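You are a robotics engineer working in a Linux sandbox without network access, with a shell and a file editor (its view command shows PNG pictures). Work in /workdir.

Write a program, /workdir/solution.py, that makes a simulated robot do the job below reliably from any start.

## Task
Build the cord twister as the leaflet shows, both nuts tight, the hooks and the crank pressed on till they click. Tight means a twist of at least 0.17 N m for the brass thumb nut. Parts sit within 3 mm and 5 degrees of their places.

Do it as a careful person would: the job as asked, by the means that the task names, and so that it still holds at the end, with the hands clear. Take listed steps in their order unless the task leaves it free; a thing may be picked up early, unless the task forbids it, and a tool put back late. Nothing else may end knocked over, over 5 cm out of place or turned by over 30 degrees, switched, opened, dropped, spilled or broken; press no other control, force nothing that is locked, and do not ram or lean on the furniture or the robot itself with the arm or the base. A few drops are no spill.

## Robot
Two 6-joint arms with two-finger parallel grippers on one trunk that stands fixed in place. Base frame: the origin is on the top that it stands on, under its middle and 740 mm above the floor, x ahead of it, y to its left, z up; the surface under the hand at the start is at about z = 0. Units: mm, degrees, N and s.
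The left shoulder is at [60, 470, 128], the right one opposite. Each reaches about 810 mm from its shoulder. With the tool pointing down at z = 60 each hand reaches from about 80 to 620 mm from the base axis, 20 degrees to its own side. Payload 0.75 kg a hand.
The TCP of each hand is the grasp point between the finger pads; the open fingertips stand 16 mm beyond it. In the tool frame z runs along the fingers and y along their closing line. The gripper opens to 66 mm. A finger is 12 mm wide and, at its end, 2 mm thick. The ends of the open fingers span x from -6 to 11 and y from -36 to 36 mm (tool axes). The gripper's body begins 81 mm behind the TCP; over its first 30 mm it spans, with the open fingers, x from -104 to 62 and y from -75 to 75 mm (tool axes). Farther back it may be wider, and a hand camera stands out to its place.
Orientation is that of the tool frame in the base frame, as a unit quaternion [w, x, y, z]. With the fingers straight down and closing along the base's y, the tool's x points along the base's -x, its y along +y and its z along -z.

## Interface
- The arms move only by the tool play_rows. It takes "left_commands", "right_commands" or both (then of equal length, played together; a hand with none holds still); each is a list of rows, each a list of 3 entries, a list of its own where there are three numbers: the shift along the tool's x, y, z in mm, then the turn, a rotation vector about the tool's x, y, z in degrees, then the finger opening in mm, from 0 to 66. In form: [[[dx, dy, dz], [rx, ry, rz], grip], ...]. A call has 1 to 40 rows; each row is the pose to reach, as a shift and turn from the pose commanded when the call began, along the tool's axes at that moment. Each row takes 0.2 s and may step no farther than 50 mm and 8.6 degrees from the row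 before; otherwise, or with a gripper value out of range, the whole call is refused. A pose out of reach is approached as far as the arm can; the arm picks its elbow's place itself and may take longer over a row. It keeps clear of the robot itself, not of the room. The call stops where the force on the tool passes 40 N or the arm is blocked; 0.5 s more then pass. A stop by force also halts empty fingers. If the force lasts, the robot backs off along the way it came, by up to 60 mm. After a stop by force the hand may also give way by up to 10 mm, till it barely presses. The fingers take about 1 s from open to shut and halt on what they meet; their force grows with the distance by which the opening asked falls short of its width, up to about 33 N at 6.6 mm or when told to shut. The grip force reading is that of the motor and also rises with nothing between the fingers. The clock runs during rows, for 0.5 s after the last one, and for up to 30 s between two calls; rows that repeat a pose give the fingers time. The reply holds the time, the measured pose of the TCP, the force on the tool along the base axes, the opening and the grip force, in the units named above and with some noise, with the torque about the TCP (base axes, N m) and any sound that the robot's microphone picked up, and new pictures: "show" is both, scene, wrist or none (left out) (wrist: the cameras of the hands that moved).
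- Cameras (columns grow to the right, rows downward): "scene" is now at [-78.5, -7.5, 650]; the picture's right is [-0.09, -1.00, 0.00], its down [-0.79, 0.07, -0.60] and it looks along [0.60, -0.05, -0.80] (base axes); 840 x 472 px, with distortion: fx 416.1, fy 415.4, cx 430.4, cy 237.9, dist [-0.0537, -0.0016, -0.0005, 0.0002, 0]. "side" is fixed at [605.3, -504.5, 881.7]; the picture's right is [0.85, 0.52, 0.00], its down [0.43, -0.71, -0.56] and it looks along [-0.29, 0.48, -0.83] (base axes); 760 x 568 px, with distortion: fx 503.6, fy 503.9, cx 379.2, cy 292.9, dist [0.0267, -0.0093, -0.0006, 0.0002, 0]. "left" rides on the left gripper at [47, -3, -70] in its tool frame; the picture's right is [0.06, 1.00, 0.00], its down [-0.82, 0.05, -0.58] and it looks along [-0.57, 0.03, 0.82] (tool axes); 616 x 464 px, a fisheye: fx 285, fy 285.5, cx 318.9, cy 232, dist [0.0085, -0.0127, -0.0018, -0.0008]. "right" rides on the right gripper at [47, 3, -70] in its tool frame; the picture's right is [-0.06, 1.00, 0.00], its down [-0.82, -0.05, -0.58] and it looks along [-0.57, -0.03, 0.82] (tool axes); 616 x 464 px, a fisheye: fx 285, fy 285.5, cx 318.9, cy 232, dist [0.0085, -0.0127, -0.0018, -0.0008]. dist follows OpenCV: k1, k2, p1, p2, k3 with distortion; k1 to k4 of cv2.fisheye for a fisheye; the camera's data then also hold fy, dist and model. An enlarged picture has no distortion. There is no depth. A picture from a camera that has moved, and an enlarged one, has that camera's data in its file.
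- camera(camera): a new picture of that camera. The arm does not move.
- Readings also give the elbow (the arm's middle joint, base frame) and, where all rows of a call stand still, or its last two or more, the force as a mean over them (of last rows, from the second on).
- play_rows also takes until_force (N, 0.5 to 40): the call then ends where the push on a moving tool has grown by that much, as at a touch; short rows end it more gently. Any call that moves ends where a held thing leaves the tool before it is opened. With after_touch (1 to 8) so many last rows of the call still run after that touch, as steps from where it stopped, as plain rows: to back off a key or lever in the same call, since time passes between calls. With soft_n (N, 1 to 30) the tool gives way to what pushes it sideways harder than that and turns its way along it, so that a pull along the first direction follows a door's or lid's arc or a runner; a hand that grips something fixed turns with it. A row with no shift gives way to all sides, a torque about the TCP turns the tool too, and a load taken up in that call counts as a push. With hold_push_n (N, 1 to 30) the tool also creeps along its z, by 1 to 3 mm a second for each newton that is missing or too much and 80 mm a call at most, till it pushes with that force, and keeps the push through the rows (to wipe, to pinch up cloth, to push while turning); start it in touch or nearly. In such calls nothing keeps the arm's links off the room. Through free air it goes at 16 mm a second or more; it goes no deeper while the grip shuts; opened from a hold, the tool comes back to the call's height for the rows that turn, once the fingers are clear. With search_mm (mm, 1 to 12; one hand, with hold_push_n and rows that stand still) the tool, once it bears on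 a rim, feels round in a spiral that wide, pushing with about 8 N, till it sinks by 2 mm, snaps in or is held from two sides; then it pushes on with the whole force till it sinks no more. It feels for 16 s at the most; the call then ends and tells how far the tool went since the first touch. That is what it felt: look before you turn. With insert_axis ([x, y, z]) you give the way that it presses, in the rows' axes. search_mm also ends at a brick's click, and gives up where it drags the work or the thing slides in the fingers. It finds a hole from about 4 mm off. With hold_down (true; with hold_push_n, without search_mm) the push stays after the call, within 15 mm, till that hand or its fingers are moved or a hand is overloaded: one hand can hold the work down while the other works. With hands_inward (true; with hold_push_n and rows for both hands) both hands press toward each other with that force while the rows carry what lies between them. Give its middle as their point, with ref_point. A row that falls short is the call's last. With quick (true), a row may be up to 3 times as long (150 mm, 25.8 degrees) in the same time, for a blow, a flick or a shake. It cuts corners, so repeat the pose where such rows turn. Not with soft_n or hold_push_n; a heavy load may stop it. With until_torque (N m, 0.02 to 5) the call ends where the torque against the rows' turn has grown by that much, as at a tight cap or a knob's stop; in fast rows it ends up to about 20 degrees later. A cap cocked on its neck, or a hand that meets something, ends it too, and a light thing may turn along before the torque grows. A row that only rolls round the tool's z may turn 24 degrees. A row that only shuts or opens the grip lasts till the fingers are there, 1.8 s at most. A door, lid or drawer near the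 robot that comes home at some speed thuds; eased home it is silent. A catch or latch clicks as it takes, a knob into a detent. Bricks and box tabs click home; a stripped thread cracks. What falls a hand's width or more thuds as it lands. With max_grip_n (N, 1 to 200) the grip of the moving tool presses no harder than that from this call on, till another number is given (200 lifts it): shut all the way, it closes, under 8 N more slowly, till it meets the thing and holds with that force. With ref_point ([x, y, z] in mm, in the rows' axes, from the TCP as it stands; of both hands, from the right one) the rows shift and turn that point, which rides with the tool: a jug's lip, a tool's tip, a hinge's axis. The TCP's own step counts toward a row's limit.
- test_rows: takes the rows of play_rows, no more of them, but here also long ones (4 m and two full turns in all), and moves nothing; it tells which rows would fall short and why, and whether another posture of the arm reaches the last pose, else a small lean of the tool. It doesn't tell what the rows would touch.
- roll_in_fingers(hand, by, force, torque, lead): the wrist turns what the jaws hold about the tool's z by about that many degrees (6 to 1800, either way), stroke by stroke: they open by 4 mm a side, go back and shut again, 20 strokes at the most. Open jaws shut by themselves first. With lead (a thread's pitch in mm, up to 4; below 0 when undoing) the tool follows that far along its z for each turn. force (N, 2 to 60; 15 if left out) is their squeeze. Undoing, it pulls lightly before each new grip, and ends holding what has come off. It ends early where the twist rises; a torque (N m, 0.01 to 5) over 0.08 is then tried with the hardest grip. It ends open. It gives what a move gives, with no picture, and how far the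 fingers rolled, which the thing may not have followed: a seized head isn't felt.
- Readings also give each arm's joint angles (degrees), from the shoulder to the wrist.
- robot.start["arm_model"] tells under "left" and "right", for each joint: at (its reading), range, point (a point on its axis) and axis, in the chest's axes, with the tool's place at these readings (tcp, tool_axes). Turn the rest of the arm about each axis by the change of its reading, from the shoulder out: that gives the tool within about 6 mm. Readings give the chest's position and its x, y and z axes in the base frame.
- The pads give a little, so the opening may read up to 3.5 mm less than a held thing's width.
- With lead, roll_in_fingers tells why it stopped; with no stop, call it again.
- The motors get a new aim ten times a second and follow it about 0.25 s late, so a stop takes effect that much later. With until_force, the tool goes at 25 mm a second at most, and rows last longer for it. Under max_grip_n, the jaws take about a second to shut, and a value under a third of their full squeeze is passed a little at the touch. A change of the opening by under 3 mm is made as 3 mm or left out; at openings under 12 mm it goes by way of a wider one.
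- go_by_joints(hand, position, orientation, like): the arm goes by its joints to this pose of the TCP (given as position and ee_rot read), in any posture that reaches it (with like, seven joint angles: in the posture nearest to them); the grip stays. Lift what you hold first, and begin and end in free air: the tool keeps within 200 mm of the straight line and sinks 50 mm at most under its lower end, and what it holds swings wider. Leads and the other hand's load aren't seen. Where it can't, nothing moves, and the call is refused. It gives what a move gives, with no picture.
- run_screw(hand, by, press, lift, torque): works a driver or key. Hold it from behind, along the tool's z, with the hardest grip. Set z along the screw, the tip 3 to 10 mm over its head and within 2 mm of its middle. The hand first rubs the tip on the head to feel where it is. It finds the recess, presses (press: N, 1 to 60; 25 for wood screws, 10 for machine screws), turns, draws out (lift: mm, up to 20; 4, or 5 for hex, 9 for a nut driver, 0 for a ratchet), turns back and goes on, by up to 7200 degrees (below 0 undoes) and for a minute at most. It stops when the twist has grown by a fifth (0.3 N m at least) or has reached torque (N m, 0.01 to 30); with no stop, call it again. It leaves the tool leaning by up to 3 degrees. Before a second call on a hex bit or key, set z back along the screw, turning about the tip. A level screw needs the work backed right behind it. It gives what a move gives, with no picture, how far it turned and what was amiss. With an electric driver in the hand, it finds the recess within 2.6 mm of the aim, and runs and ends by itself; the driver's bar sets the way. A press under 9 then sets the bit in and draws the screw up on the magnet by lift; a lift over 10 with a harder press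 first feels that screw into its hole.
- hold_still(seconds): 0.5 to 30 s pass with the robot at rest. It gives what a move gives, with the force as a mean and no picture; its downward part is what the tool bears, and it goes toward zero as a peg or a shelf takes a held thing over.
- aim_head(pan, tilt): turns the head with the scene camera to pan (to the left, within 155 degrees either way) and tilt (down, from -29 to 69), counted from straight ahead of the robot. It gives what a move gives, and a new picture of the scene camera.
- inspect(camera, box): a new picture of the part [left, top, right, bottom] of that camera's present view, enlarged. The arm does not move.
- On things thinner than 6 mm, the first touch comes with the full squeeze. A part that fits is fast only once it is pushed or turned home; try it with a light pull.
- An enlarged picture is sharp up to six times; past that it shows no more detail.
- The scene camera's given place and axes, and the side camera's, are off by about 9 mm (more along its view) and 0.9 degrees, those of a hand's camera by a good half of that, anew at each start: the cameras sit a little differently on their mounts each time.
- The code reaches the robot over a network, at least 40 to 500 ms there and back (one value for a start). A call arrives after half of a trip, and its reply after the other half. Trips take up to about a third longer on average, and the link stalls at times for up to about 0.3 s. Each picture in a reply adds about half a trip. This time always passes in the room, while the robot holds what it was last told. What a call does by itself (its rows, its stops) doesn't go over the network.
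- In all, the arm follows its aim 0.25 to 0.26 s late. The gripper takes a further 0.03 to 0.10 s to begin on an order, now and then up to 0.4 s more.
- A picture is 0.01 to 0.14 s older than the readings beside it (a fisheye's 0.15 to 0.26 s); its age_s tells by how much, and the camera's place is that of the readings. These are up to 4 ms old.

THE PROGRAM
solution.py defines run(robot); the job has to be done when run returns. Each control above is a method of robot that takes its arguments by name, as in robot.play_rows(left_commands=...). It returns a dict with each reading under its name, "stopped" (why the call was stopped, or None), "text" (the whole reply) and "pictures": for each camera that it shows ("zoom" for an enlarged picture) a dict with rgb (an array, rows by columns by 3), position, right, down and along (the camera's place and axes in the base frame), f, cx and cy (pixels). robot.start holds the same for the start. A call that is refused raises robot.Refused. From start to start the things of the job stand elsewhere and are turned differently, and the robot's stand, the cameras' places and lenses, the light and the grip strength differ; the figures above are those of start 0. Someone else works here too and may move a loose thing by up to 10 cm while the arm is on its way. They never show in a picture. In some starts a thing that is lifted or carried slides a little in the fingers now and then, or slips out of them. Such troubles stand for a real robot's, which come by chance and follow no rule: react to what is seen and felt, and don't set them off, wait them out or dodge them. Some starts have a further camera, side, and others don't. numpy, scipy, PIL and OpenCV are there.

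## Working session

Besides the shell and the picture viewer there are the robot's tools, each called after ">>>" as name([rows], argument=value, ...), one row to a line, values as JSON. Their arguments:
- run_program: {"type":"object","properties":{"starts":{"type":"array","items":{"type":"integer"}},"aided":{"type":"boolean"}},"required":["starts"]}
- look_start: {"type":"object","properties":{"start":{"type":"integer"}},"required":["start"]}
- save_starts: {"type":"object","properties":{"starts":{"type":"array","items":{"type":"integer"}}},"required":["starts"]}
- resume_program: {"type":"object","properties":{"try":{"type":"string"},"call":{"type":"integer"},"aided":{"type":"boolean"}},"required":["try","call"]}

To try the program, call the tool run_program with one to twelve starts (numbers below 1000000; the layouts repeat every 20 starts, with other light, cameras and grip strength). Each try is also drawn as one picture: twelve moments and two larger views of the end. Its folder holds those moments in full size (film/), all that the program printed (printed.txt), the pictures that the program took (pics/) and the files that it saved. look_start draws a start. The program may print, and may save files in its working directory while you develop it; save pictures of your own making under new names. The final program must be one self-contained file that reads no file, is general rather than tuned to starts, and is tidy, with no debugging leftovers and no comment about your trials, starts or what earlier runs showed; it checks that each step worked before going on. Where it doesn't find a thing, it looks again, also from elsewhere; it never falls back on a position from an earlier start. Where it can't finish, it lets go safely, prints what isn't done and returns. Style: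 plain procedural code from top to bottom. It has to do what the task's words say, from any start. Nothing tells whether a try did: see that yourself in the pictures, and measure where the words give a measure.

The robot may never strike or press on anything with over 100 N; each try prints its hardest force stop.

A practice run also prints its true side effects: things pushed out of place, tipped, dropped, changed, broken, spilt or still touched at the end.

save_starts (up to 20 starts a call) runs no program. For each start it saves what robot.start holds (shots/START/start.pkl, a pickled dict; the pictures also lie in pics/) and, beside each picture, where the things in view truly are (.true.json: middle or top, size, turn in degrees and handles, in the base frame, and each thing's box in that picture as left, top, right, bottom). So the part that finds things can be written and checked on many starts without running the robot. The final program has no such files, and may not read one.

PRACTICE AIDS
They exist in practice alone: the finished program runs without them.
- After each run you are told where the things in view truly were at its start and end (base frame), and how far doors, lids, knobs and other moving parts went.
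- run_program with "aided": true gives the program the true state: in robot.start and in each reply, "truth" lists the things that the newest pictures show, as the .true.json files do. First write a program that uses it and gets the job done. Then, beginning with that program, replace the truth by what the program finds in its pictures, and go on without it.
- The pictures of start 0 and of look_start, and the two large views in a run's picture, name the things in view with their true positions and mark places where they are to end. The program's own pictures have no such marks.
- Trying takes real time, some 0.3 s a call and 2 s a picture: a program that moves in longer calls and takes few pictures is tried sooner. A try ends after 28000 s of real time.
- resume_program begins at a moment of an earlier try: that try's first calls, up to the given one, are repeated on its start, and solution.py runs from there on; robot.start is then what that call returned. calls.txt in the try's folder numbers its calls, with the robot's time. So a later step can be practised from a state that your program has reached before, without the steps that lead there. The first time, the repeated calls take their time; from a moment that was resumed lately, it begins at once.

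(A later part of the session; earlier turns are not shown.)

```bash
cd /workdir && cat src/50_handle.py src/60_fasten.py src/70_build.py
```

```text
# ---------------------------------------------------------------- choosing a grasp

PITCHES = (0, 10, -10, 20, -20, 30, -30, 38, -38, 45, -45, 52)
HOVER = 30.0


def grasps(job, arm, kind, T, pitches=PITCHES):
    """Hand poses that can take a part as it lies, with their costs, the cheapest first."""
    columns, options = obstacles(job), []
    for side in kind.sides or heading(T[2]) + np.arange(0, 360, 15):
        closing = T[:3, :3] @ rot(EZ * side) @ EY
        slope = abs(90 - angle_between(closing, EZ))
        for pitch in pitches if slope < 7 else ():
            G = pose(apply(T, kind.grip), downward(heading(closing) + 90, pitch)) @ pose(EZ * kind.depth)
            lean = angle_between(G[:3, 2], -T[:3, 2])
            if lean < 115 and joint_margin(arm, shifted(G, 10 * EZ)) > 0:
                options.append((pose_cost(job, arm, G, kind.opening, columns) + slope / 3 + abs(pitch) / 15 + lean / 15, G))
    return sorted((option for option in options if np.isfinite(option[0])), key=lambda option: option[0])


def best_target(job, arm, kind, held, targets):
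    """Of these poses for a held part, the one that suits the arm best, after its cost."""
    columns, options = obstacles(job), []
    for T in targets:
        H = T @ inv(held)
        if H[2, 2] < -0.55 and H[2, 0] > -0.65:
            cost = pose_cost(job, arm, H, kind.width + 10, columns) + 10 * max(0, -0.2 - H[2, 0])
            options.append((cost + (np.isfinite(cost) and max(0, 3 - joint_margin(arm, shifted(H, 25 * EZ)))), T))
    return min(options, key=lambda option: option[0], default=(np.inf, None))


def plan_move(job, kind, T, targets, failed=()):
    """The arm and the grasp that best bring a part from T to one of the targets, avoiding grasps that failed."""
    plan = SimpleNamespace(cost=np.inf, targets=targets)
    options = [(cost + sum(4 * (G[:3, 1] @ F[:3, 1]) ** 8 + 3 * (G[:3, 2] @ F[:3, 2]) ** 60 for F in failed), arm, G)
               for arm in job.arms for cost, G in grasps(job, arm, kind, T)]
    for cost, arm, G in sorted(options, key=lambda option: option[0]):
        if cost < plan.cost:
            cost += best_target(job, arm, kind, inv(G) @ T, targets)[0]
        if cost < plan.cost:
            plan.cost, plan.arm, plan.grasp = cost, arm, G
    return plan


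def free_spot(job, arm):
    """A bare place on the table or the board, within easy reach."""
    wanted = np.array([300, 260 * arm.sign, 6])
    grid = level_grid(wanted - 170, wanted + 170, 6, 2)
    view = look_at(job, arm, wanted, 330, 180)
    if view is None:
        return wanted
    colours, sharpness = from_above(view, "any", grid)
    edges = ramp(norm(np.gradient(cv2.GaussianBlur(colours, (0, 0), 1.0), axis=(0, 1)), axis=(0, 3)), 0.03, 0.1)
    clutter = cv2.blur(np.maximum(edges, sharpness == 0).astype(np.float32), (45, 45))
    clutter += norm(grid - wanted, axis=2) / 5000 + (np.abs(apply(inv(job.bed), grid)[..., :2]) < (190, 120)).all(2)
    return grid[np.unravel_index(clutter.argmin(), clutter.shape)]


def plan_relay(job, kind, T, targets, failed):
    """A move that lays a part down so that the next one can bring it to the targets."""
    spot = free_spot(job, job.arms[int(T[1, 3] < 0)])
    if kind.seat == CLICKED:
        level_axis = turn_onto(T[:3, 2], unit(T[:3, 2] * [1, 1, 0] + 1e-6 * EX)) @ T[:3, :3]
        rests = [pose(spot + 8 * EZ, rot(EZ * way) @ level_axis) @ pose(-np.array(kind.grip)) for way in range(0, 360, 20)]
        onward = [plan_move(job, kind, rest, targets).cost for rest in rests]
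        choices = [[rests[k]] for k in np.argsort(onward)]
    else:
        choices = [[pose(spot + EZ * tilt / 3, rot(EZ * way) @ rot(EY * tilt) @ rot(EZ * -heading(T[2]) + EZ * side))
                    for way in range(0, 360, 30) for side in (0, 180)] for tilt in (0, 15, 30)]
    return next((plan for plan in (plan_move(job, kind, T, rests, failed) for rests in choices) if np.isfinite(plan.cost)), None)


# ---------------------------------------------------------------- taking and placing

def holding(arm):
    return arm.load is not None and abs(arm.width - arm.load.kind.width) < 3


def let_go(arm):
    set_opening(arm, arm.width + 11)
    arm.load = None
    lift(arm, HOVER)


def reach_round(job, arm, kind, T, G, opening):
    """Bring the open fingers round a part, after a last look from above it. Gives its pose, or None if it has gone."""
    set_opening(arm, opening, 1)
    if not travel(job, arm, shifted(G, HOVER * EZ)):
        return None
    fit = track(closer(look(arm), kind, apply(T, kind.middle)), kind.shape, T,
                spread_about(T, pose(apply(T, kind.grip)), (2.5, 2.5, 1.2, 3, 3, 3)), (7, 5, 3, 2, 1.5, 1))
    if fit.support < 0.45:
        return None
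    G = shifted(G, apply(fit.pose, kind.grip) - apply(T, kind.grip))
    line_up(arm, G, apply(T, np.vstack(hull(kind)))[:, 2].max() - G[2, 3] + 12, 0.8)
    lower(arm, G[2, 3], 1.0)
    return fit.pose


def pick(job, arm, kind, T, G):
    T = reach_round(job, arm, kind, T, G, kind.opening)
    if T is None:
        return False
    close_fingers(arm)
    held = inv(hand_pose(arm)) @ T
    squared = turn_onto(held[:3, 2], unit(held[:3, 2] * [1, 0, 1])) @ held[:3, :3]
    arm.load = SimpleNamespace(kind=kind, held=pose(apply(held, kind.grip) * [1, 0, 1], squared) @ pose(-np.array(kind.grip)))
    if holding(arm):
        lift(arm, HOVER)
    if not holding(arm):
        let_go(arm)
    return holding(arm)


def sight_load(arm, view):
    """Measure how the part sits in the fingers; it can slide between the pads and turn about their line."""
    kind, held, hand = arm.load.kind, arm.load.held, hand_pose(arm, view.q)
    pivot = pose(kind.grip, rot(EZ * (heading(held[1]) - 90)))
    spread = (3, 0.3, 2.5, 1, 3, 1.5) if kind is PLATE else (2.5, 0.3, 2.5, 1, 7, 6)
    fit = best_fit(closer(view, kind, apply(hand @ held, kind.middle)), kind, [hand @ held], pivot, spread)
    if fit.support > 0.4:
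        arm.load.held = inv(hand) @ fit.pose


def carried(arm):
    return hand_pose(arm) @ arm.load.held


def aim_at_pin(job, arm, seat):
    """Line a held part up over its pin, by looks at both. Gives the hand's pose at which they meet, or None."""
    kind, H = arm.load.kind, None
    for _ in range(4):
        view = look(arm)
        if not holding(arm):
            return None
        sight_load(arm, view)
        bed = follow_bed(job, view, [apply(carried(arm), piece) for piece in hull(kind)])
        if bed is None:
            seek_bed(job, arm)
            return None
        goal = shifted(bed @ seat, (kind.entry - kind.seat) * EZ)
        if len(kind.sides) == 0 and kind.period in (15, 360):
            goal = goal @ flat_pose(0, 0, 0, heading((inv(goal) @ carried(arm))[:, 0]))
        bores = apply(arm.load.held, [(*p, 0) for p in (POSTS if kind is PLATE else [(0, 0)])])
        before, H = H, goal @ inv(arm.load.held)
        if before is not None and lined_up(arm, H, bores, 0.9):
            break
        line_up(arm, H, 12, 0.9 if kind is PLATE else 0.6, bores)
    return H


def put_on(job, arm, seats):
    """Slide a held part onto its pin, in whichever of the seats' turns suits the arm; it is let go only there."""
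    kind = arm.load.kind
    for attempt in range(5):
        if not holding(arm):
            return False
        cost, target = best_target(job, arm, kind, arm.load.held, [job.bed @ seat for seat in seats])
        if not np.isfinite(cost):
            return False
        seat = inv(job.bed) @ target
        if not travel(job, arm, shifted(target @ inv(arm.load.held), (kind.entry - kind.seat + HOVER) * EZ)):
            continue
        H = aim_at_pin(job, arm, seat)
        if H is None:
            continue
        lower(arm, H[2, 3] - 3)
        for search in ({}, {"search_mm": 4}):
            press(arm, 5, **search)
            if not holding(arm):
                return False
            if carried(arm)[2, 3] < kind.seat + 4:
                return True
        lift(arm, HOVER)
    return False


def lay_down(job, arm, rests):
    """Lower a held part gently onto the table."""
    cost, rest = best_target(job, arm, arm.load.kind, arm.load.held, rests)
    if np.isfinite(cost) and travel(job, arm, shifted(rest @ inv(arm.load.held), 20 * EZ)):
        lower(arm, (rest @ inv(arm.load.held))[2, 3], 1.0)


# ---------------------------------------------------------------- screwing down and pressing home

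THREAD_TURN = 2160.0
TIGHT = 0.2


def from_the_top(job, point, yaws, opening):
    """The arm and the hand pose, as upright as the reach allows, that best bring the fingertips to a point."""
    columns, options = obstacles(job), []
    for arm in job.arms:
        sideways = unit(np.cross(point - arm.points[1], EZ))
        for yaw in yaws:
            for lean in (0, 4, 8, 12, 16, 22):
                H = pose(point, rot(sideways * lean) @ downward(yaw))
                options.append((pose_cost(job, arm, H, opening, columns) + lean / 2 - joints_for(arm, H)[2] / 100, arm, H))
    cost, arm, H = min(options, key=lambda option: option[0])
    return (arm, H) if np.isfinite(cost) else (None, None)


def stroke_span(job, arm, q):
    """The widest span of the last joint in which the fingers stay level and the hand stays clear."""
    columns, spans = obstacles(job), [[]]
    for angle in range(-150, 151, 10):
        H = hand_pose(arm, np.r_[q[:5], angle])
        if abs(H[2, 1]) < 0.15 and clearance(job, H, NUT.opening, columns) > 0:
            spans[-1].append(angle)
        else:
            spans.append([])
    span = max(spans, key=len) or [q[5]]
    return span[0], span[-1]


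def run_down(arm, low, high, turned):
    """Spin the nut between the fingers, stroke by stroke. Gives its turn so far, and whether it has met its seat."""
    centre = forward(arm, arm.q)[:3, 3]
    while turned < 1.5 * THREAD_TURN:
        roll(arm, low - arm.aim[5], 22)
        if np.any(np.abs(forward(arm, arm.q)[:3, 3] - centre) > (1.8, 1.8, 3)):
            break
        close_fingers(arm)
        if abs(arm.width - NUT.width) > 2:
            break
        start, fast = arm.q[5], turned + high - low < 0.9 * THREAD_TURN
        free = roll(arm, high - arm.aim[5], 15 if fast else 5, until_torque=0.15 if fast else 0.1)
        turned += arm.q[5] - start
        set_opening(arm, NUT.opening - 4, 2)
        if not free:
            return turned, True
    return turned, False


def tighten(job, T, post):
    """Screw a nut down till it bears a twist of TIGHT on the plate."""
    turned, met = 0.0, False
    for _ in range(12):
        arm, H = from_the_top(job, np.r_[T[:2, 3], PLATE_TOP + 8], range(0, 360, 15), NUT.opening)
        if arm is None:
            return False
        q = joints_for(arm, H)
        low, high = stroke_span(job, arm, q)
        R = hand_pose(arm, np.r_[q[:5], np.clip(0, low, high - 20)])[:3, :3]
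        G = pose(H[:3, 3], R) @ pose((0 if met else arm.tips[0, 3], 0, 4))
        tight = False
        if reach_round(job, arm, NUT, T, G, NUT.opening) is not None:
            if met:
                close_fingers(arm)
                tight = abs(arm.width - NUT.width) < 2 and not roll(arm, 18, 1, until_torque=TIGHT)
            else:
                turned, met = run_down(arm, low, high, turned)
            let_go(arm)
        T = recheck(job, arm, NUT, T)
        if T is None or not on_pin(job, NUT, T, post):
            return False
        met &= T[2, 3] < PLATE_TOP + 3
        if met and tight:
            return True
    return False


def press_home(job, kind, T, pin):
    """Push on the top face of a hook or of the crank's hub, a fingertip on each side of its middle, till it clicks."""
    for _ in range(4):
        if any(arm.clicked for arm in job.arms):
            return True
        arm, H = from_the_top(job, apply(T, 24 * EZ), heading(T[:, 0]) + np.array([90, 270]), 18)
        if arm is None:
            return False
        if reach_round(job, arm, kind, T, H, 18) is not None:
            set_opening(arm, 5, 5)
            for force in (10, 16, 22, 27, 30):
                if not arm.clicked:
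                    press(arm, force)
            lift(arm, 3)
            let_go(arm)
        T = recheck(job, arm, kind, T)
        if T is None or not on_pin(job, kind, T, pin):
            return False
    return any(arm.clicked for arm in job.arms)


# ---------------------------------------------------------------- building

def seats_for(job, kind, pin):
    """The poses that a part may take on its pin, in the bed's frame; a gear's teeth fall between its neighbours'."""
    if kind.seat == WASHER_TOP:
        turns = np.arange(0, 360, kind.period) + (15 if kind is WHITE_GEAR else 0)
    else:
        turns = [0] if kind is PLATE else range(0, 360, 15)
    return [flat_pose(*pin, kind.seat, turn) for turn in turns]


def on_pin(job, kind, T, pin):
    """Whether a part at T sits on its pin, as far down as it goes without force."""
    local = inv(job.bed) @ T
    highest = kind.entry - 2 if kind.seat > POST_TOP else kind.seat + 4.5
    return (norm(local[:2, 3] - pin) < 3.5 and local[2, 3] < highest and angle_between(local[:3, 2], EZ) < 10
            and (kind is not PLATE or abs(heading(local[:, 0])) < 3))


def bring(job, kind, pin):
    """Get a part onto its pin, whatever happens to it on the way. Gives its pose there, or None."""
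    seats, arm = seats_for(job, kind, pin), job.arms[kind.seat > WASHER_TOP]
    T, hint, failed = None, None, []
    for _ in range(10):
        if T is None:
            T = find(job, kind, arm, hint)
        if T is None or on_pin(job, kind, T, pin):
            return T
        targets = [job.bed @ seat for seat in seats]
        plan = plan_move(job, kind, T, targets, failed)
        if plan.cost > 20 + 5 * len(failed):
            plan = plan_relay(job, kind, T, targets, failed) or plan
        if not np.isfinite(plan.cost):
            return None
        arm, hint = plan.arm, T[:3, 3]
        if not pick(job, arm, kind, T, plan.grasp):
            T = None
            failed.append(plan.grasp)
            continue
        failed = []
        if plan.targets is not targets:
            lay_down(job, arm, plan.targets)
        elif not put_on(job, arm, seats) and holding(arm):
            lay_down(job, arm, [T])
        T, placed = carried(arm), holding(arm)
        hint = T[:3, 3]
        let_go(arm)
        T = recheck(job, arm, kind, T) if placed else None


def install(job, kind, pin):
    """One part, from finding it to its last turn or click."""
    for _ in range(3):
        for arm in job.arms:
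            arm.clicked = False
        T = bring(job, kind, pin)
        if T is None:
            return False
        if tighten(job, T, pin) if kind is NUT else kind.seat != CLICKED or press_home(job, kind, T, pin):
            turn = heading((inv(job.bed) @ T)[:, 0]) if kind is CRANK else 0
            job.built.append((kind, flat_pose(*pin, PLATE_TOP if kind is NUT else kind.seat, turn)))
            return True
    return False


LEAFLET = [(kind, pin) for kind, pins in ((WHITE_GEAR, WHITE_PINS), (ORANGE_GEAR, HOOK_PINS), (BLACK_GEAR, [CRANK_PIN]),
                                          (PLATE, [(0, 0)]), (NUT, POSTS), (HOOK, HOOK_PINS), (CRANK, [CRANK_PIN]))
           for pin in pins]
```

```bash
cd /workdir && cat src/35_track.py src/37_maps.py; cat dev/trace.py dev/log.py dev/t14.py dev/t15.py build.sh tmp/run.py tmp/ed.py
```

```text
def make_view(arm, picture):
    rgb = cv2.GaussianBlur(picture["rgb"].astype(np.float32), (0, 0), 0.6) / 255
    return SimpleNamespace(arm=arm, lens=picture, rgb=rgb, q=arm.q.copy(), width=arm.width, channels={}, mask=None)


def look(arm):
    """A picture from the hand's camera, once the arm has come to rest."""
    take_reading(arm, arm.robot.hold_still(seconds=0.5))
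    return make_view(arm, arm.robot.camera(camera=arm.side)["pictures"][arm.side])


def enlarged(view, picture):
    """An enlarged picture as a view of its own, at half size, in the frame of the view that it is from."""
    turn = given_camera_pose(view.lens)[:3, :3].T @ given_camera_pose(picture)[:3, :3]
    lens = dict(f=picture["f"] / 2, cx=picture["cx"] / 2 - 0.25, cy=picture["cy"] / 2 - 0.25, turn=turn)
    rgb = cv2.resize(picture["rgb"].astype(np.float32) / 255, None, fx=0.5, fy=0.5, interpolation=cv2.INTER_AREA)
    grid = np.stack(np.meshgrid(np.arange(rgb.shape[1]), np.arange(rgb.shape[0])), -1)
    mask = sample(free_mask(view), pixels(view.lens, rays(lens, grid)))
    mask = cv2.erode(mask, np.ones((5, 5)), borderValue=0)
    return SimpleNamespace(arm=view.arm, lens=lens, rgb=rgb, q=view.q, channels={}, mask=mask)


def zoom(view, point, size):
    """A closer view of what lies within size / 2 of a point; the arm must not have moved since the view."""
    local = apply(inv(camera_pose(view)), point)
    half = np.clip(size / 2 / norm(local) * view.lens["f"], 55, 200)
    height, width = view.rgb.shape[:2]
    u, v = np.clip(pixels(view.lens, local), half, [width - 1 - half, height - 1 - half])
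    reply = view.arm.robot.inspect(camera=view.arm.side, box=[int(u - half), int(v - half), int(u + half), int(v + half)])
    return enlarged(view, reply["pictures"]["zoom"])


def camera_pose(view):
    return forward(view.arm, view.q + view.arm.offsets) @ view.arm.mount


def ramp(value, none, full):
    return np.clip((value - none) / (full - none), 0, 1)


def channel(view, name):
    """How much each pixel looks like a material; an edge of it is a step of about one."""
    if name not in view.channels:
        r, g, b = np.moveaxis(view.rgb / view.arm.white, -1, 0)
        warm, yellow = np.log((r + 0.03) / (g + 0.03)), np.log((g + 0.03) / (b + 0.03))
        formula = {
            "any": lambda: view.rgb / 0.35,
            "dark": lambda: -np.minimum(view.rgb.max(2), 0.65) / 0.4,
            "light": lambda: view.rgb[..., 1] / 0.2,
            "bed": lambda: (b - 2 * r) / 0.55,
            "steel": lambda: (view.rgb[..., 0] - 0.6 * view.rgb[..., 2]) / 0.2,
            "orange": lambda: (r - 0.8 * g - 0.9 * b) / 0.4,
            "red": lambda: (r - 1.6 * g) / 0.5,
            "blue paint": lambda: ramp((b - r) / (r + g + b + 0.15), 0.01, 0.11),
            "orange paint": lambda: ramp(warm, 0.3, 0.48) * ramp(yellow, 0.1, 0.3),
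            "red paint": lambda: ramp(warm, 0.6, 0.9) * ramp(yellow, 0.4, 0.2),
            "white paint": lambda: ramp(np.abs(warm + yellow), 0.35, 0.2) * ramp(g, 0.4, 0.6),
            "black paint": lambda: ramp(np.abs(warm + yellow + 0.05), 0.3, 0.2) * ramp(r / np.percentile(r, 85), 0.66, 0.45),
            "brass": lambda: ramp(yellow - 1.2 * warm, 0.25, 0.5) * ramp(warm, -0.3, -0.15)}
        view.channels[name] = formula[name]().astype(np.float32)
    return view.channels[name]


def free_mask(view):
    """Pixels that show the room: neither the fingers nor the rim of the lens."""
    if view.mask is None:
        mask = np.zeros(view.rgb.shape[:2], np.uint8)
        cv2.circle(mask, (round(view.lens["cx"]), round(view.lens["cy"])), 300, 1, -1)
        for side in (1, -1):
            corners = apply(view.arm.fingers.pose, (FINGER + [0, view.width / 2, 0]) * [1, side, 1])
            border = np.vstack([np.linspace(a, b, 8) for a, b in zip(corners, np.roll(corners, -1, 0))])
            cv2.fillPoly(mask, [pixels(view.lens, border).round().astype(np.int32)], 0)
        view.mask = cv2.erode(mask, np.ones((5, 5)), borderValue=0)
    return view.mask


def outline(pieces, covers, blockers, eye, spacing):
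    """Points on the outline of a union of convex pieces as seen from eye, and its direction there.
    Covers hide what lies behind them, blockers also what is seen just beside them."""
    facing = turn_onto(unit(unit(np.vstack(pieces) - eye).mean(0)), EZ)

    def flat(points):
        local = (points - eye) @ facing.T
        return local[:, :2] / np.maximum(local[:, 2:], 1.0)

    hulls = [p[cv2.convexHull(flat(p).astype(np.float32), returnPoints=False)[:, 0]] for p in pieces + covers + blockers]
    margins = [0.001] * len(pieces) + [0.003] * len(covers) + [0.008] * len(blockers)
    points, tangents, owners = [], [], []
    for index, hull in enumerate(hulls[:len(pieces)]):
        edges = np.roll(hull, -1, 0) - hull
        ends = np.cumsum(norm(edges, axis=1))
        along = np.arange(spacing / 2, ends[-1], spacing)
        edge = np.searchsorted(ends, along)
        points.append(hull[edge] + edges[edge] - unit(edges[edge]) * (ends[edge] - along)[:, None])
        tangents.append(unit(edges[edge]))
        owners.append(np.full(len(edge), index))
    points, tangents, owners = np.vstack(points), np.vstack(tangents), np.concatenate(owners)
    seen, where = np.ones(len(points), bool), flat(points)
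    for index, hull in enumerate(hulls):
        corners = flat(hull)
        outward = unit((np.roll(corners, -1, 0) - corners)[:, ::-1] * [1, -1])
        distance = (where @ outward.T - (corners * outward).sum(1)).max(1)
        seen &= (owners == index) | (distance > margins[index])
    return points[seen], tangents[seen]


def find_edges(image, uv, normals, reach):
    """How far along each normal the picture steps down most, and by how much."""
    steps = np.arange(-reach - 2, reach + 2.1, 0.5)
    line = uv[:, None] + normals[:, None] * steps[:, None]
    across = normals[:, None, ::-1] * [1, -1]
    profile = sum(sample(image, line + k * across) for k in (-0.8, 0, 0.8)) / 3
    drop, steps = profile[:, :-4] - profile[:, 4:], steps[2:-2]
    drop = norm(drop, axis=2) if drop.ndim == 3 else drop
    best = np.clip((drop * np.exp(-0.35 * (steps / reach) ** 2)).argmax(1), 1, len(steps) - 2)
    before, peak, after = (drop[np.arange(len(uv)), best + k] for k in (-1, 0, 1))
    return steps[best] + 0.5 * np.clip(0.5 * (before - after) / np.minimum(before - 2 * peak + after, -1e-6), -1, 1), peak


def project_edges(view, T, points, tangents):
    """Pixels and outward normals of outline points, for a pose T in the camera's frame."""
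    uv = pixels(view.lens, apply(T, points))
    along = unit(pixels(view.lens, apply(T, points + 0.05 * tangents)) - uv)
    return uv, along[:, ::-1] * [1, -1]


def fit_edges(view, edges_of, guess, spread, reaches, mask=None):
    """Refine a pose in the camera's frame till the edges that edges_of(pose) gives lie on the picture's."""
    T, prior = guess, inv(spread) if np.ndim(spread) == 2 else np.diag(1 / np.square(spread))
    magnification = view.lens["f"] / 285
    for reach in np.array(reaches) * magnification:
        found = []
        for points, tangents, name in edges_of(T):
            uv, normals = project_edges(view, T, points, tangents)
            free = np.ones(len(uv), bool) if mask is None or not len(uv) else sample(mask, uv) > 0
            if free.any():
                points, uv, normals = points[free], uv[free], normals[free]
                shift, strength = find_edges(channel(view, name), uv, normals, reach)
                found.append((points, uv + normals * shift[:, None], normals, strength, np.full(len(uv), name)))
        if not found:
            return SimpleNamespace(pose=guess, information=np.zeros((6, 6)), support=0.0, count=0, score=0.0, layers={})
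        points, targets, normals, strength, names = (np.concatenate(column) for column in zip(*found))
        for _ in range(4):
            errors = [((pixels(view.lens, apply(T @ twist(step), points)) - targets) * normals).sum(1)
                      for step in np.vstack([np.zeros(6), np.eye(6) * 0.01])]
            error, jacobian = errors[0], (np.array(errors[1:]) - errors[0]).T / 0.01
            scale = max(reach / 4, 0.5)
            weight = np.clip(strength / 0.2 - 0.4, 0, 1) / (1 + (error / scale) ** 2) / (2 * scale) ** 2
            information = jacobian.T @ (jacobian * weight[:, None])
            T = T @ twist(-np.linalg.solve(information + prior,
                                           jacobian.T @ (error * weight) + prior @ untwist(inv(guess) @ T)))
        support = (np.abs(error) < max(1.0, 0.7 * magnification)) & (strength > 0.12)
    return SimpleNamespace(pose=T, information=information, support=support.mean(), count=int(support.sum()),
                           score=(support * ramp(strength, 0, 0.35) - 0.3).sum(),
                           layers={name: support[names == name].mean() for name in set(names)})


def spread_about(T, frame, spread):
    """Covariance of a pose T that may be off by `spread` along and about the axes of another frame."""
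    link = inv(T) @ frame
    slopes = np.array([untwist(link @ twist(0.01 * step) @ inv(link)) / 0.01 for step in np.eye(6)]).T
    return slopes @ np.diag(np.square(spread)) @ slopes.T


def track(view, shape, guess, spread, reaches, blockers=()):
    """Fit a shape's pose in the base frame to a view. Blockers are pieces in the base frame."""
    camera = camera_pose(view)

    def edges_of(T):
        eye = inv(T)[:3, 3]
        covers, hiding, edges = [], [apply(inv(camera @ T), p) for p in blockers], []
        for pieces, name in shape[::-1]:
            if np.ptp(pieces[0][:, 2]) == 0 and unit(eye - pieces[0][0])[2] < 0.25:
                continue
            if name:
                edges.append((*outline(pieces, covers, hiding, eye, norm(eye) * 3 / view.lens["f"]), name))
            (covers if name else hiding).extend(pieces)
        return edges

    fit = fit_edges(view, edges_of, inv(camera) @ guess, spread, reaches, free_mask(view))
    fit.in_camera, fit.pose = fit.pose, camera @ fit.pose
    return fit


# ---------------------------------------------------------------- the table seen from above

def level_grid(low, high, height, cell):
    """Points of a level rectangle; rows run along x."""
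    xs, ys = np.meshgrid(np.arange(low[0], high[0], cell), np.arange(low[1], high[1], cell), indexing="ij")
    return np.stack([xs, ys, np.full(xs.shape, height)], -1)


def from_above(view, name, grid):
    """A channel at the points of a grid, and how sharply the view shows each of them (0: not at all)."""
    camera = camera_pose(view)
    local = apply(inv(camera), grid)
    uv = pixels(view.lens, local)
    sharpness = (sample(free_mask(view), uv) > 0) * (camera[2, 3] / norm(local, axis=-1)) ** 3 * 300 / camera[2, 3]
    return sample(channel(view, name), uv), sharpness


def correlate(image, kernel):
    return cv2.filter2D(image.astype(np.float32), -1, kernel.astype(np.float32), borderType=cv2.BORDER_CONSTANT)


def annulus(inner, outer, cell):
    """A kernel that takes the mean over a ring, and the angles of its cells."""
    x, y = np.meshgrid(*[np.arange(-(outer // cell) - 1, outer // cell + 2) * cell] * 2, indexing="ij")
    inside = ramp(np.hypot(x, y), outer + cell / 2, outer - cell / 2) * ramp(np.hypot(x, y), inner - cell / 2, inner + cell / 2)
    return inside / inside.sum(), np.arctan2(y, x)


def likeness(view, kind, grid):
    """How much each point of a grid looks like the middle of a part: a spot of its colour, or a ring of teeth."""
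    cell = grid[1, 0, 0] - grid[0, 0, 0]
    paint, sharpness = from_above(view, kind.paint, grid)
    spot = correlate(paint * (sharpness > 0), annulus(-1, kind.spot, cell)[0])
    if kind is not WHITE_GEAR:
        return spot - 1.5 * correlate(paint, annulus(kind.spot + 8, kind.spot + 14, cell)[0])
    colours = from_above(view, "any", grid)[0]
    band, angles = annulus(12.8, 17, cell)
    waves = sum(correlate(colours, band * wave(12 * angles)) ** 2 for wave in (np.cos, np.sin)).sum(2)
    variance = (correlate(colours ** 2, band) - correlate(colours, band) ** 2).sum(2)
    whole = correlate(sharpness > 0, band) > 0.97
    return whole * ramp(spot, 0.3, 0.7) * np.sqrt(5 * waves / (np.abs(variance) + 0.01))


def match_flat(view, shape, grid):
    """The level pose at which a flat shape's edges best lie on the view's, and the share of them that do."""
    cell = grid[1, 0, 0] - grid[0, 0, 0]
    colours, sharpness = from_above(view, "any", grid)
    dx, dy = np.gradient(cv2.GaussianBlur(colours, (0, 0), 1.0), axis=(0, 1))
    direction = ((dx + 1j * dy) ** 2).sum(2) / ((dx ** 2 + dy ** 2).sum(2) + 0.003)
    direction *= cv2.erode(sharpness, np.ones((5, 5))) > 0
    edges = [outline(pieces, [], [], EZ * 5000, 1.0) for pieces, name in shape if name]
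    points, tangents = ((np.vstack(column)[:, :2] @ [1, 1j]) for column in zip(*edges))
    half = int(np.abs(points).max() / cell) + 2
    best = (-np.inf, None)
    for yaw in range(0, 360, 3):
        turn, kernel = np.exp(1j * np.radians(yaw)), np.zeros((2 * half + 1, 2 * half + 1), complex)
        cells = np.round(points * turn / cell) + half * (1 + 1j)
        np.add.at(kernel, (cells.real.astype(int), cells.imag.astype(int)), -(tangents * turn) ** 2 / len(points))
        score = correlate(direction.real, kernel.real) + correlate(direction.imag, kernel.imag)
        where = np.unravel_index(score.argmax(), score.shape)
        best = max(best, (score[where], flat_pose(*grid[where][:2], 0, yaw)), key=lambda option: option[0])
    return best[1], best[0]


def match_area(evidence, grid, pieces, yaws):
    """The level pose at which pieces best cover the evidence (+1 for, -1 against), and the share covered."""
    cell = grid[1, 0, 0] - grid[0, 0, 0]
    half = int(max(norm(p[:, :2], axis=1).max() for p in pieces) / cell) + 4
    best = (-np.inf, None)
    for yaw in yaws:
        inside = np.zeros((2 * half + 1, 2 * half + 1), np.uint8)
        for piece in pieces:
            corners = (piece @ rot(EZ * yaw).T)[:, 1::-1] / cell + half
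            cv2.fillConvexPoly(inside, cv2.convexHull(corners.round().astype(np.int32)), 1)
        kernel = 2.0 * inside - cv2.dilate(inside, np.ones((7, 7)))
        score = correlate(evidence, kernel) / np.abs(kernel).sum()
        where = np.unravel_index(score.argmax(), score.shape)
        if score[where] > best[0]:
            best = (score[where], flat_pose(*grid[where][:2], 0, yaw))
    return best[1], best[0]

# ---- tracing
import time as _time
_R=[None]; _depth=[0]
def say(*a):
    with open("trace.txt","a") as f: print("[%d %.0f]"%(_R[0].n,_time.time()-_T0)+" "*_depth[0],*a,file=f)
_T0=_time.time()
def fmt(T): return "None" if T is None else "%s t%.0f h%.0f"%(T[:3,3],angle_between(T[:3,2],EZ),heading(T[:,0]) if T[2,2]>.7 else heading(T[:,2]))
C0={"white gear":((0,0,6),"white"),"orange gear":((0,0,17),"orange"),"black gear":((0,0,17),"black gear"),"thumb nut":((0,0,7),"nut"),"hook":((0,0,19.3),"red hook"),"crank":((14,0,20),"crank"),"cover plate":((4,0,3),"plate")}
def terr(kind,T):
    r=_R[0]
    if T is None or not r.truth: return ""
    c=apply(T,C0[kind.name][0]); ts=[t for t in r.truth if C0[kind.name][1] in t["name"]]
    if not ts: return "true: unseen"
    t=min(ts,key=lambda t:norm(np.array(t["centre"])-c))
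    return "| err %s true t%s y%s"%(c-np.array(t["centre"]),t["tilt"],t["yaw"])
def traced(name,show):
    f=globals()[name]
    def g(*a,**k):
        _depth[0]+=1
        try: r=f(*a,**k)
        finally: _depth[0]-=1
        s=show(r,*a,**k)
        if s is not None: say(name,s)
        return r
    globals()[name]=g
_last={}; _seen={}
_bf=best_fit
def best_fit(*a,**k):
    _last["fit"]=_bf(*a,**k); return _last["fit"]
_tk=track
def track(*a,**k):
    _last["track"]=_tk(*a,**k); return _last["track"]
def sc(f): return "s%.2f n%d"%(f.support,f.count)
traced("fit_part",lambda r,job,v,kind,st:"%s %s %s %s"%(kind.name,sc(_last["fit"]),fmt(_last["fit"].pose),terr(kind,_last["fit"].pose)))
traced("find",lambda r,job,kind,*a:"%s %s"%(kind.name,fmt(r)))
def pl(r): return "none" if r is None or not np.isfinite(r.cost) else "%.1f %s yaw%.0f pitch%.0f q%s"%(r.cost,r.arm.side,heading(r.grasp[:,1])+90,-np.degrees(np.arcsin(r.grasp[2,0])),joints_for(r.arm,r.grasp).round())
traced("plan_move",lambda r,*a:pl(r) if _depth[0]<=1 else None)
traced("plan_relay",lambda r,*a:pl(r))
traced("reach_round",lambda r,job,arm,kind,T,G,o:"%s moved %s grip-in-hand %s F%s"%(sc(_last["track"]),None if r is None else apply(r,kind.grip)-apply(T,kind.grip),None if r is None else apply(inv(hand_pose(arm))@r,kind.grip),arm.force))
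traced("pick",lambda r,job,arm,*a:"%s w%.1f"%(r,arm.width))
_sl=sight_load
def sight_load(arm,view):
    b=arm.load.held; _sl(arm,view); k=arm.load.kind
    say("load",sc(_last["fit"]),apply(arm.load.held,k.grip),"turn",rotvec(arm.load.held[:3,:3]@b[:3,:3].T),fmt(carried(arm)),terr(k,carried(arm)))
_fb=follow_bed
def follow_bed(job,view,blockers=()):
    b=job.bed; r=_fb(job,view,blockers); f=_last["track"]
    d=untwist(inv(b)@f.pose)
    if f.support<.85 or f.count<100 or norm(d[:2])>1.2: say("bed",sc(f),d)
    return r
traced("press",lambda r,arm,force,*a,**k:"%s %s F%s %s"%(force,fmt(carried(arm)) if arm.load else hand_pose(arm)[:3,3],arm.force,txt(arm)))
traced("lower",lambda r,arm,h,*a:"%s off %.1f"%(r,hand_pose(arm)[2,3]-h) if arm.load or not r else None)
_pl=play
def play(arm,aims,**o):
    r=_pl(arm,aims,**o)
    if len(aims) and not o and np.abs(arm.aim-aims[-1]).max()>.01: say("   >> cut short",arm.side,arm.q.round(),(arm.q-aims[-1]).round(1))
    return r
_lk=look
def look(arm):
    v=_lk(arm)
    if np.abs(arm.q-arm.aim).max()>1.8: say("   >> lag",arm.side,arm.q.round(),(arm.q-arm.aim).round(1))
    return v
def tnut(p):
    ts=[t for t in _R[0].truth or [] if "nut" in t["name"]]
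    return ts and (lambda t:(t["centre"],t["yaw"],t["tilt"]))(min(ts,key=lambda t:norm(np.array(t["centre"][:2])-p[:2])))
traced("roll",lambda r,arm,a,step,**o:"%s q6 %.0f z%.1f w%.1f tq %s"%(r,arm.q[5],hand_pose(arm)[2,3],arm.width,arm.reply[arm.side+"_ft_torque"][2]) if o else None)
traced("tighten",lambda r,job,T,post:"==== %s %s"%(r,tnut(T[:3,3])))
traced("press_home",lambda r,job,kind,*a:"==== %s"%r)
traced("from_the_top",lambda r,*a:r[0] and "%s lean %.0f %s"%(r[0].side,angle_between(r[1][:3,2],-EZ),joints_for(*r).round()))
traced("stroke_span",lambda r,*a:r)
traced("put_on",lambda r,*a:r)
traced("seek_bed",lambda r,*a:r)
traced("bring",lambda r,job,kind,pin:"==== %s %s"%(kind.name,None if r is None else fmt(inv(job.bed)@r)))
class Logger(Logger):
    def __init__(s,robot): super().__init__(robot); _R[0]=s
    def __getattr__(s,name):
        f=getattr(s._r,name)
        def call(**k):
            r=f(**k); s.n+=1
            if r.get("truth"):
                s.truth=r["truth"]
                for t in s.truth:
                    if t["name"].endswith(("bed","board","leaflet")):
                        key=(t["name"],t["centre"][1]>0 and "board" in t["name"]); now=np.r_[t["centre"][:2],t["yaw"]*2]; was=_seen.setdefault(key,now)
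                        if norm(now-was)>2.5: say("!! MOVED",t["name"],now-was); _seen[key]=now
            odd=[l for l in r["text"].split("\n") if l and not l.startswith(("left_","right_","chest","head","time_s","left joints","right joints"))] if name not in("camera","inspect") else []
            if odd: say("   >>",name," / ".join(odd)[:260])
            return r
        return call
    def save(s): pass
def new_job(robot):
    return SimpleNamespace(arms=[make_arm(robot,s) for s in ("left","right")],sightings=[],beds=[],bed=None,built=[],depth=470.0)
KINDS={k.name:k for k in (WHITE_GEAR,ORANGE_GEAR,BLACK_GEAR,PLATE,NUT,HOOK,CRANK)}
_ls=load_state
def load_state(robot,path):
    job=_ls(robot,path); job.built=[(KINDS[k.name],T) for k,T in job.built]; return job

# ---- development harness
import pickle as _pickle, sys as _sys, traceback as _tb
np.set_printoptions(precision=1, suppress=True, linewidth=200)
class Logger:
    def __init__(s, robot):
        s._r = robot; s.start = robot.start; s.Refused = robot.Refused; s.log = [("start", {}, robot.start)]; s.n = 0; s.truth = robot.start.get("truth")
    def __getattr__(s, name):
        f = getattr(s._r, name)
        def call(**k):
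            r = f(**k); s.n += 1; s.log.append((name, k, r))
            if r.get("truth"): s.truth = r["truth"]
            return r
        return call
    def save(s):
        _pickle.dump(s.log, open("log.pkl", "wb"))
def run(robot):
    robot = Logger(robot)
    try: main(robot)
    except Exception: print(_tb.format_exc()[-700:]); say(_tb.format_exc())
    robot.save()
def thing(robot,name,k=0): return [t for t in robot.start["truth"] if name in t["name"]][k]
def txt(arm): return arm.reply["text"].split("time_s")[0].strip()[:400]
def save_state(job,name):
    r=job.arms[0].robot
    for a in job.arms: a.robot=None
    _pickle.dump(job,open(name,"wb"))
    for a in job.arms: a.robot=r
    say("STATE",name,"at call",r.n)
def load_state(robot,path):
    job=_pickle.load(open(path,"rb"))
    for a in job.arms: a.robot=robot
    return job
def zoom_at(arm,view,p,size=40):
    c=apply(inv(camera_pose(view)),p); uv=pixels(view.lens,c); h=max(52,size/2/norm(c)*285)
    b=[int(max(uv[0]-h,0)),int(max(uv[1]-h,0)),int(min(uv[0]+h,615)),int(min(uv[1]+h,463))]
    return arm.robot.inspect(camera=arm.side,box=b)["pictures"]["zoom"]
def P(arm,label,H=None):
    h=hand_pose(arm); print(label,"z%.1f"%h[2,3],"" if H is None else "d%s"%(h[:3,3]-H[:3,3]),"F",arm.force,"w",arm.width,txt(arm))
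def near(robot,name,p):
    t=min((t for t in robot.truth if name in t["name"]),key=lambda t:norm(np.array(t["centre"][:2])-p[:2])); return t["centre"],t["yaw"],t["tilt"]
def lying(p,yaw,roll,c): return pose(p,rot(EZ*yaw)@rot(EY*90)@rot(EZ*roll))@pose(-np.array(c))
def snd(arm):
    t=arm.reply["text"]; return [l for l in t.split("\n") if not l.startswith(("left_","right_","chest","head","time_s"))]
STATE=None
def main(robot):
    if STATE: job=load_state(robot,STATE)
    else:
        job=new_job(robot)
        ok=calibrate(job); say("cal",ok,len(job.sightings),len(job.beds),untwist(job.bed)[[0,1,5]]); save_state(job,"s0.pkl")
    for a in job.arms: a.clicked=False
    for i,(kind,pin) in enumerate(LEAFLET):
        if i<len(job.built): continue
        if not install(job,kind,pin): print("FAILED at",i,kind.name); break
        save_state(job,"s%d.pkl"%(i+1))
    for a in job.arms: park(job,a)
STATE="/workdir/runs/023_start0/s7.pkl"
def main(robot):
    if STATE: job=load_state(robot,STATE)
    else:
        job=new_job(robot)
        ok=calibrate(job); say("cal",ok,len(job.sightings),len(job.beds),untwist(job.bed)[[0,1,5]]); save_state(job,"s0.pkl")
    for a in job.arms: a.clicked=False
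    for i,(kind,pin) in enumerate(LEAFLET[:10]):
        if i<len(job.built): continue
        if not install(job,kind,pin): print("FAILED at",i,kind.name); break
        save_state(job,"s%d.pkl"%(i+1))
    for a in job.arms: park(job,a)
#!/bin/bash
# build.sh [extra files]: library plus extra files -> solution.py
cd /workdir; cat src/[0-8]*.py > lib.py; cat lib.py "$@" > solution.py
from dbg import *
import pickle,json,glob,os
def state(path):
    job=pickle.load(open(path,'rb')); K={k.name:k for k in (WHITE_GEAR,ORANGE_GEAR,BLACK_GEAR,PLATE,NUT,HOOK,CRANK)}
    job.built=[(K[k.name],T) for k,T in job.built]; return job
def files(run):
    fs=sorted((f for f in glob.glob(f'runs/{run}/pics/*.png') if int(os.path.basename(f).split('_')[0])>0),key=lambda f:int(os.path.basename(f).split('_')[0]))
    calls=[int(l.split()[0]) for l in open(f'runs/{run}/calls.txt') if l.split()[-1] in('camera','inspect')]
    return dict(zip(calls[::-1],fs[::-1]))
def pic(job,run,n,width=66):
    F=files(run); n=max(k for k in F if k<=n); f=F[n]; side=os.path.basename(f)[:-4].split('_')[1]
    p=json.load(open(f[:-4]+'.json')); p['rgb']=cv2.imread(f)[...,::-1]
    if side=='zoom': return enlarged(pic(job,run,n-1,width),p)
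    a={a.side:a for a in job.arms}[side]; a.q=inverse(a,given_camera_pose(p)@inv(a.given_mount)); a.width=width
    return make_view(a,p)
def sub(f,a,b):
    s=open(f).read(); assert s.count(a)==1,(f,a,s.count(a)); open(f,'w').write(s.replace(a,b))
```

```bash
cd /workdir && cat dev/t8.py; grep -n "MOVED\|====\|stopped\|force\|cut short" runs/026_start0/trace.txt | cut -c1-200 | head -70
```

```text
def roll(arm,angle,step,**o):
    n=int(abs(angle)/step)+1
    rows=[[[0,0,0],[0,0,float(a)],float(arm.opening)] for a in np.linspace(0,angle,n+1)[1:]]
    take_reading(arm,arm.robot.play_rows(**{arm.side+"_commands":rows},**o))
    arm.aim[5]+=angle
    if arm.reply["stopped"]: arm.aim=arm.q.copy()
def nut(robot):
    t=min((t for t in robot.truth if "nut" in t["name"]),key=lambda t:t["centre"][0]); return t["centre"],t["yaw"],t["tilt"]
def main(robot):
    job=load_state(robot,"/workdir/runs/016_start0/s1.pkl")
    arm=job.arms[1]
    post=apply(job.bed,[*POSTS[0],42])
    H=hand_pose(arm); H=pose(post+H[:3,0]*3.5,downward(heading(H[:,0])))
    line_up(arm,H,4,.5); lower(arm,H[2,3],0.5); P(arm,"low",H); look(arm); print(nut(robot))
    for k in range(3):
        close_fingers(arm,15); q0=arm.q[5]; w=arm.width
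        roll(arm,150-arm.aim[5],8,until_torque=0.1); P(arm,"roll %.0f"%(arm.q[5]-q0)); print(w,arm.reply["stopped"],arm.reply["right_ft_torque"],arm.reply["right_grasp_force"])
        st=arm.reply["stopped"]
        look(arm); print(nut(robot),arm.reply["right_ft_torque"])
        if st: break
        set_opening(arm,32); roll(arm,-150-arm.aim[5],22)
    save_state(job,"s1.pkl")
    close_fingers(arm)
    for k in range(16):
        roll(arm,2.0,2.5); take_reading(arm,robot.hold_still(seconds=.5)); t=arm.reply["right_ft_torque"][2]; tx=txt(arm); look(arm); print("%.1f %.1f"%(arm.aim[5],arm.q[5]),t,nut(robot)[1],tx)
        if abs(t)>1.0: break
12:[38 73] bring ==== thumb nut [-106.3    0.2   43.6] t0 h77
20:[59 105]     >> cut short left [ 66.  29.  81.   1.  72. 175.] [-0.5  0.  -0.   0.3 -0.1 25.4]
22:[61 107]     >> cut short left [ 66.  29.  81.   1.  72. 175.] [  0.    0.   -0.   -0.    0.2 325.4]
31:[87 147]     >> cut short left [ 66.  30.  81.   1.  72. 175.] [-0.1  0.  -0.   0.3  0.1 25.1]
33:[89 153]     >> cut short left [ 66.  29.  81.   1.  71. 175.] [  0.2  -0.    0.3   0.6  -0.8 325.1]
42:[114 193]     >> cut short left [ 66.  29.  81.   1.  71. 175.] [ 0.  -0.   0.   0.  -0.1 25.4]
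46:[118 201]     >> cut short left [ 66.  29.  81.   1.  71. 175.] [-0.1 -0.   0.   0.2 -0.  25.4]
48:[120 203]     >> cut short left [ 66.  29.  81.   2.  71. 175.] [  0.    0.    0.    0.2  -0.1 325.4]
57:[143 239]     >> cut short left [ 66.  29.  81.   1.  72. 175.] [-0.1 -0.   0.   0.2  0.  25.3]
59:[145 241]     >> cut short left [ 66.  29.  81.   1.  72. 175.] [ -0.3   0.   -0.    0.2   0.  325.3]
68:[169 279]     >> cut short left [ 66.  29.  81.   1.  72. 175.] [-0.4 -0.   0.   0.5  0.  25.3]
70:[171 280]     >> cut short left [ 66.  29.  81.   1.  71. 175.] [ -0.2   0.   -0.   -0.   -0.  325.3]
79:[196 317]     >> cut short left [ 66.  30.  81.   1.  73. 175.] [-0.4  0.  -0.   0.4  0.3 25.3]
81:[198 318]     >> cut short left [ 66.  30.  81.   1.  73. 175.] [ -0.1  -0.    0.    0.   -0.2 325.3]
90:[223 359]     >> cut short left [ 66.  29.  81.   1.  72. 175.] [-0.2  0.  -0.   0.5  0.2 25.1]
94:[227 369]     >> cut short left [ 66.  29.  82.   2.  71. 175.] [-0.1 -0.   0.   0.2  0.  25.4]
98:[231 380]     >> cut short left [ 66.  29.  82.   2.  71. 175.] [-0.  -0.   0.   0.3 -0.1 25.2]
100:[233 388]     >> cut short left [ 66.  29.  82.   3.  71. 175.] [  0.3  -0.    0.    0.2   0.1 325.2]
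107:[257 428]     >> cut short left [ 66.  29.  81.   1.  72. 175.] [ -0.2   0.   -0.    0.3   0.1 325.1]
116:[283 466]     >> cut short left [ 66.  29.  81.   1.  73. 175.] [-0.3 -0.  -0.1  0.5  0.4 25.2]
118:[285 468]     >> cut short left [ 66.  29.  81.   1.  73. 175.] [ -0.3   0.   -0.   -0.    0.1 325.2]
127:[309 506]     >> cut short left [ 66.  29.  81.   0.  72. 175.] [-0.  -0.   0.   0.   0.1 25.2]
129:[311 511]     >> cut short left [ 66.  29.  82.   1.  71. 175.] [ -0.   -0.    0.6   0.7  -1.2 325.2]
138:[335 547]     >> cut short left [ 66.  29.  82.   1.  71. 175.] [-0.5  0.  -0.   0.1  0.1 25.3]
140:[337 548]     >> cut short left [ 66.  29.  82.   1.  72. 175.] [ -0.1   0.   -0.1   0.2   0.2 325.2]
149:[360 583]     >> cut short left [ 66.  29.  81.   1.  72. 175.] [-0.5  0.  -0.   0.1 -0.  25.4]
151:[362 584]     >> cut short left [ 66.  29.  81.   1.  72. 175.] [ -0.   -0.    0.   -0.    0.1 325.4]
153:[368 596] tighten ==== False ([243.0, 31.0, 50.0], -120.0, 0)
192:[488 1230]  !! MOVED parts board [3. 0. 0.]
216:[556 1560]   !! MOVED cord twister bed [-2. -3.  2.]
222:[572 1653]       >> play_rows the right tool went since the first touch: [1.2, 2.6, -3.3] / stopped in row 10 (right hand): it sank and bears again, or is held from two sides; the commanded pose i
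230:[588 1738]   !! MOVED cord twister bed [-2. -3.  4.]
257:[661 2114]   !! MOVED cord twister bed [-2. -1.  2.]
266:[688 2444]   !! MOVED cord twister bed [-3. -3.  4.]
268:[689 2471]  !! MOVED cord twister bed [ 101. -183.  166.]
269:[689 2471]  !! MOVED parts board [  40. -148.  -16.]
270:[689 2471]  !! MOVED leaflet [32.  6. -6.]
271:[690 2481]     >> play_rows stops so far: 1, the hardest at 50 N / stopped in row 3 (right hand): the force on the tool passed its limit at 50 N (the readings are from after the stop); the command
272:[690 2481]     >> cut short right [ 25.   9. 114.   6.  55. -52.] [ 1.9 -3.5 -0.7 -0.4  4.1  2.3]
901:[1407 3677] bring ==== thumb nut None
```

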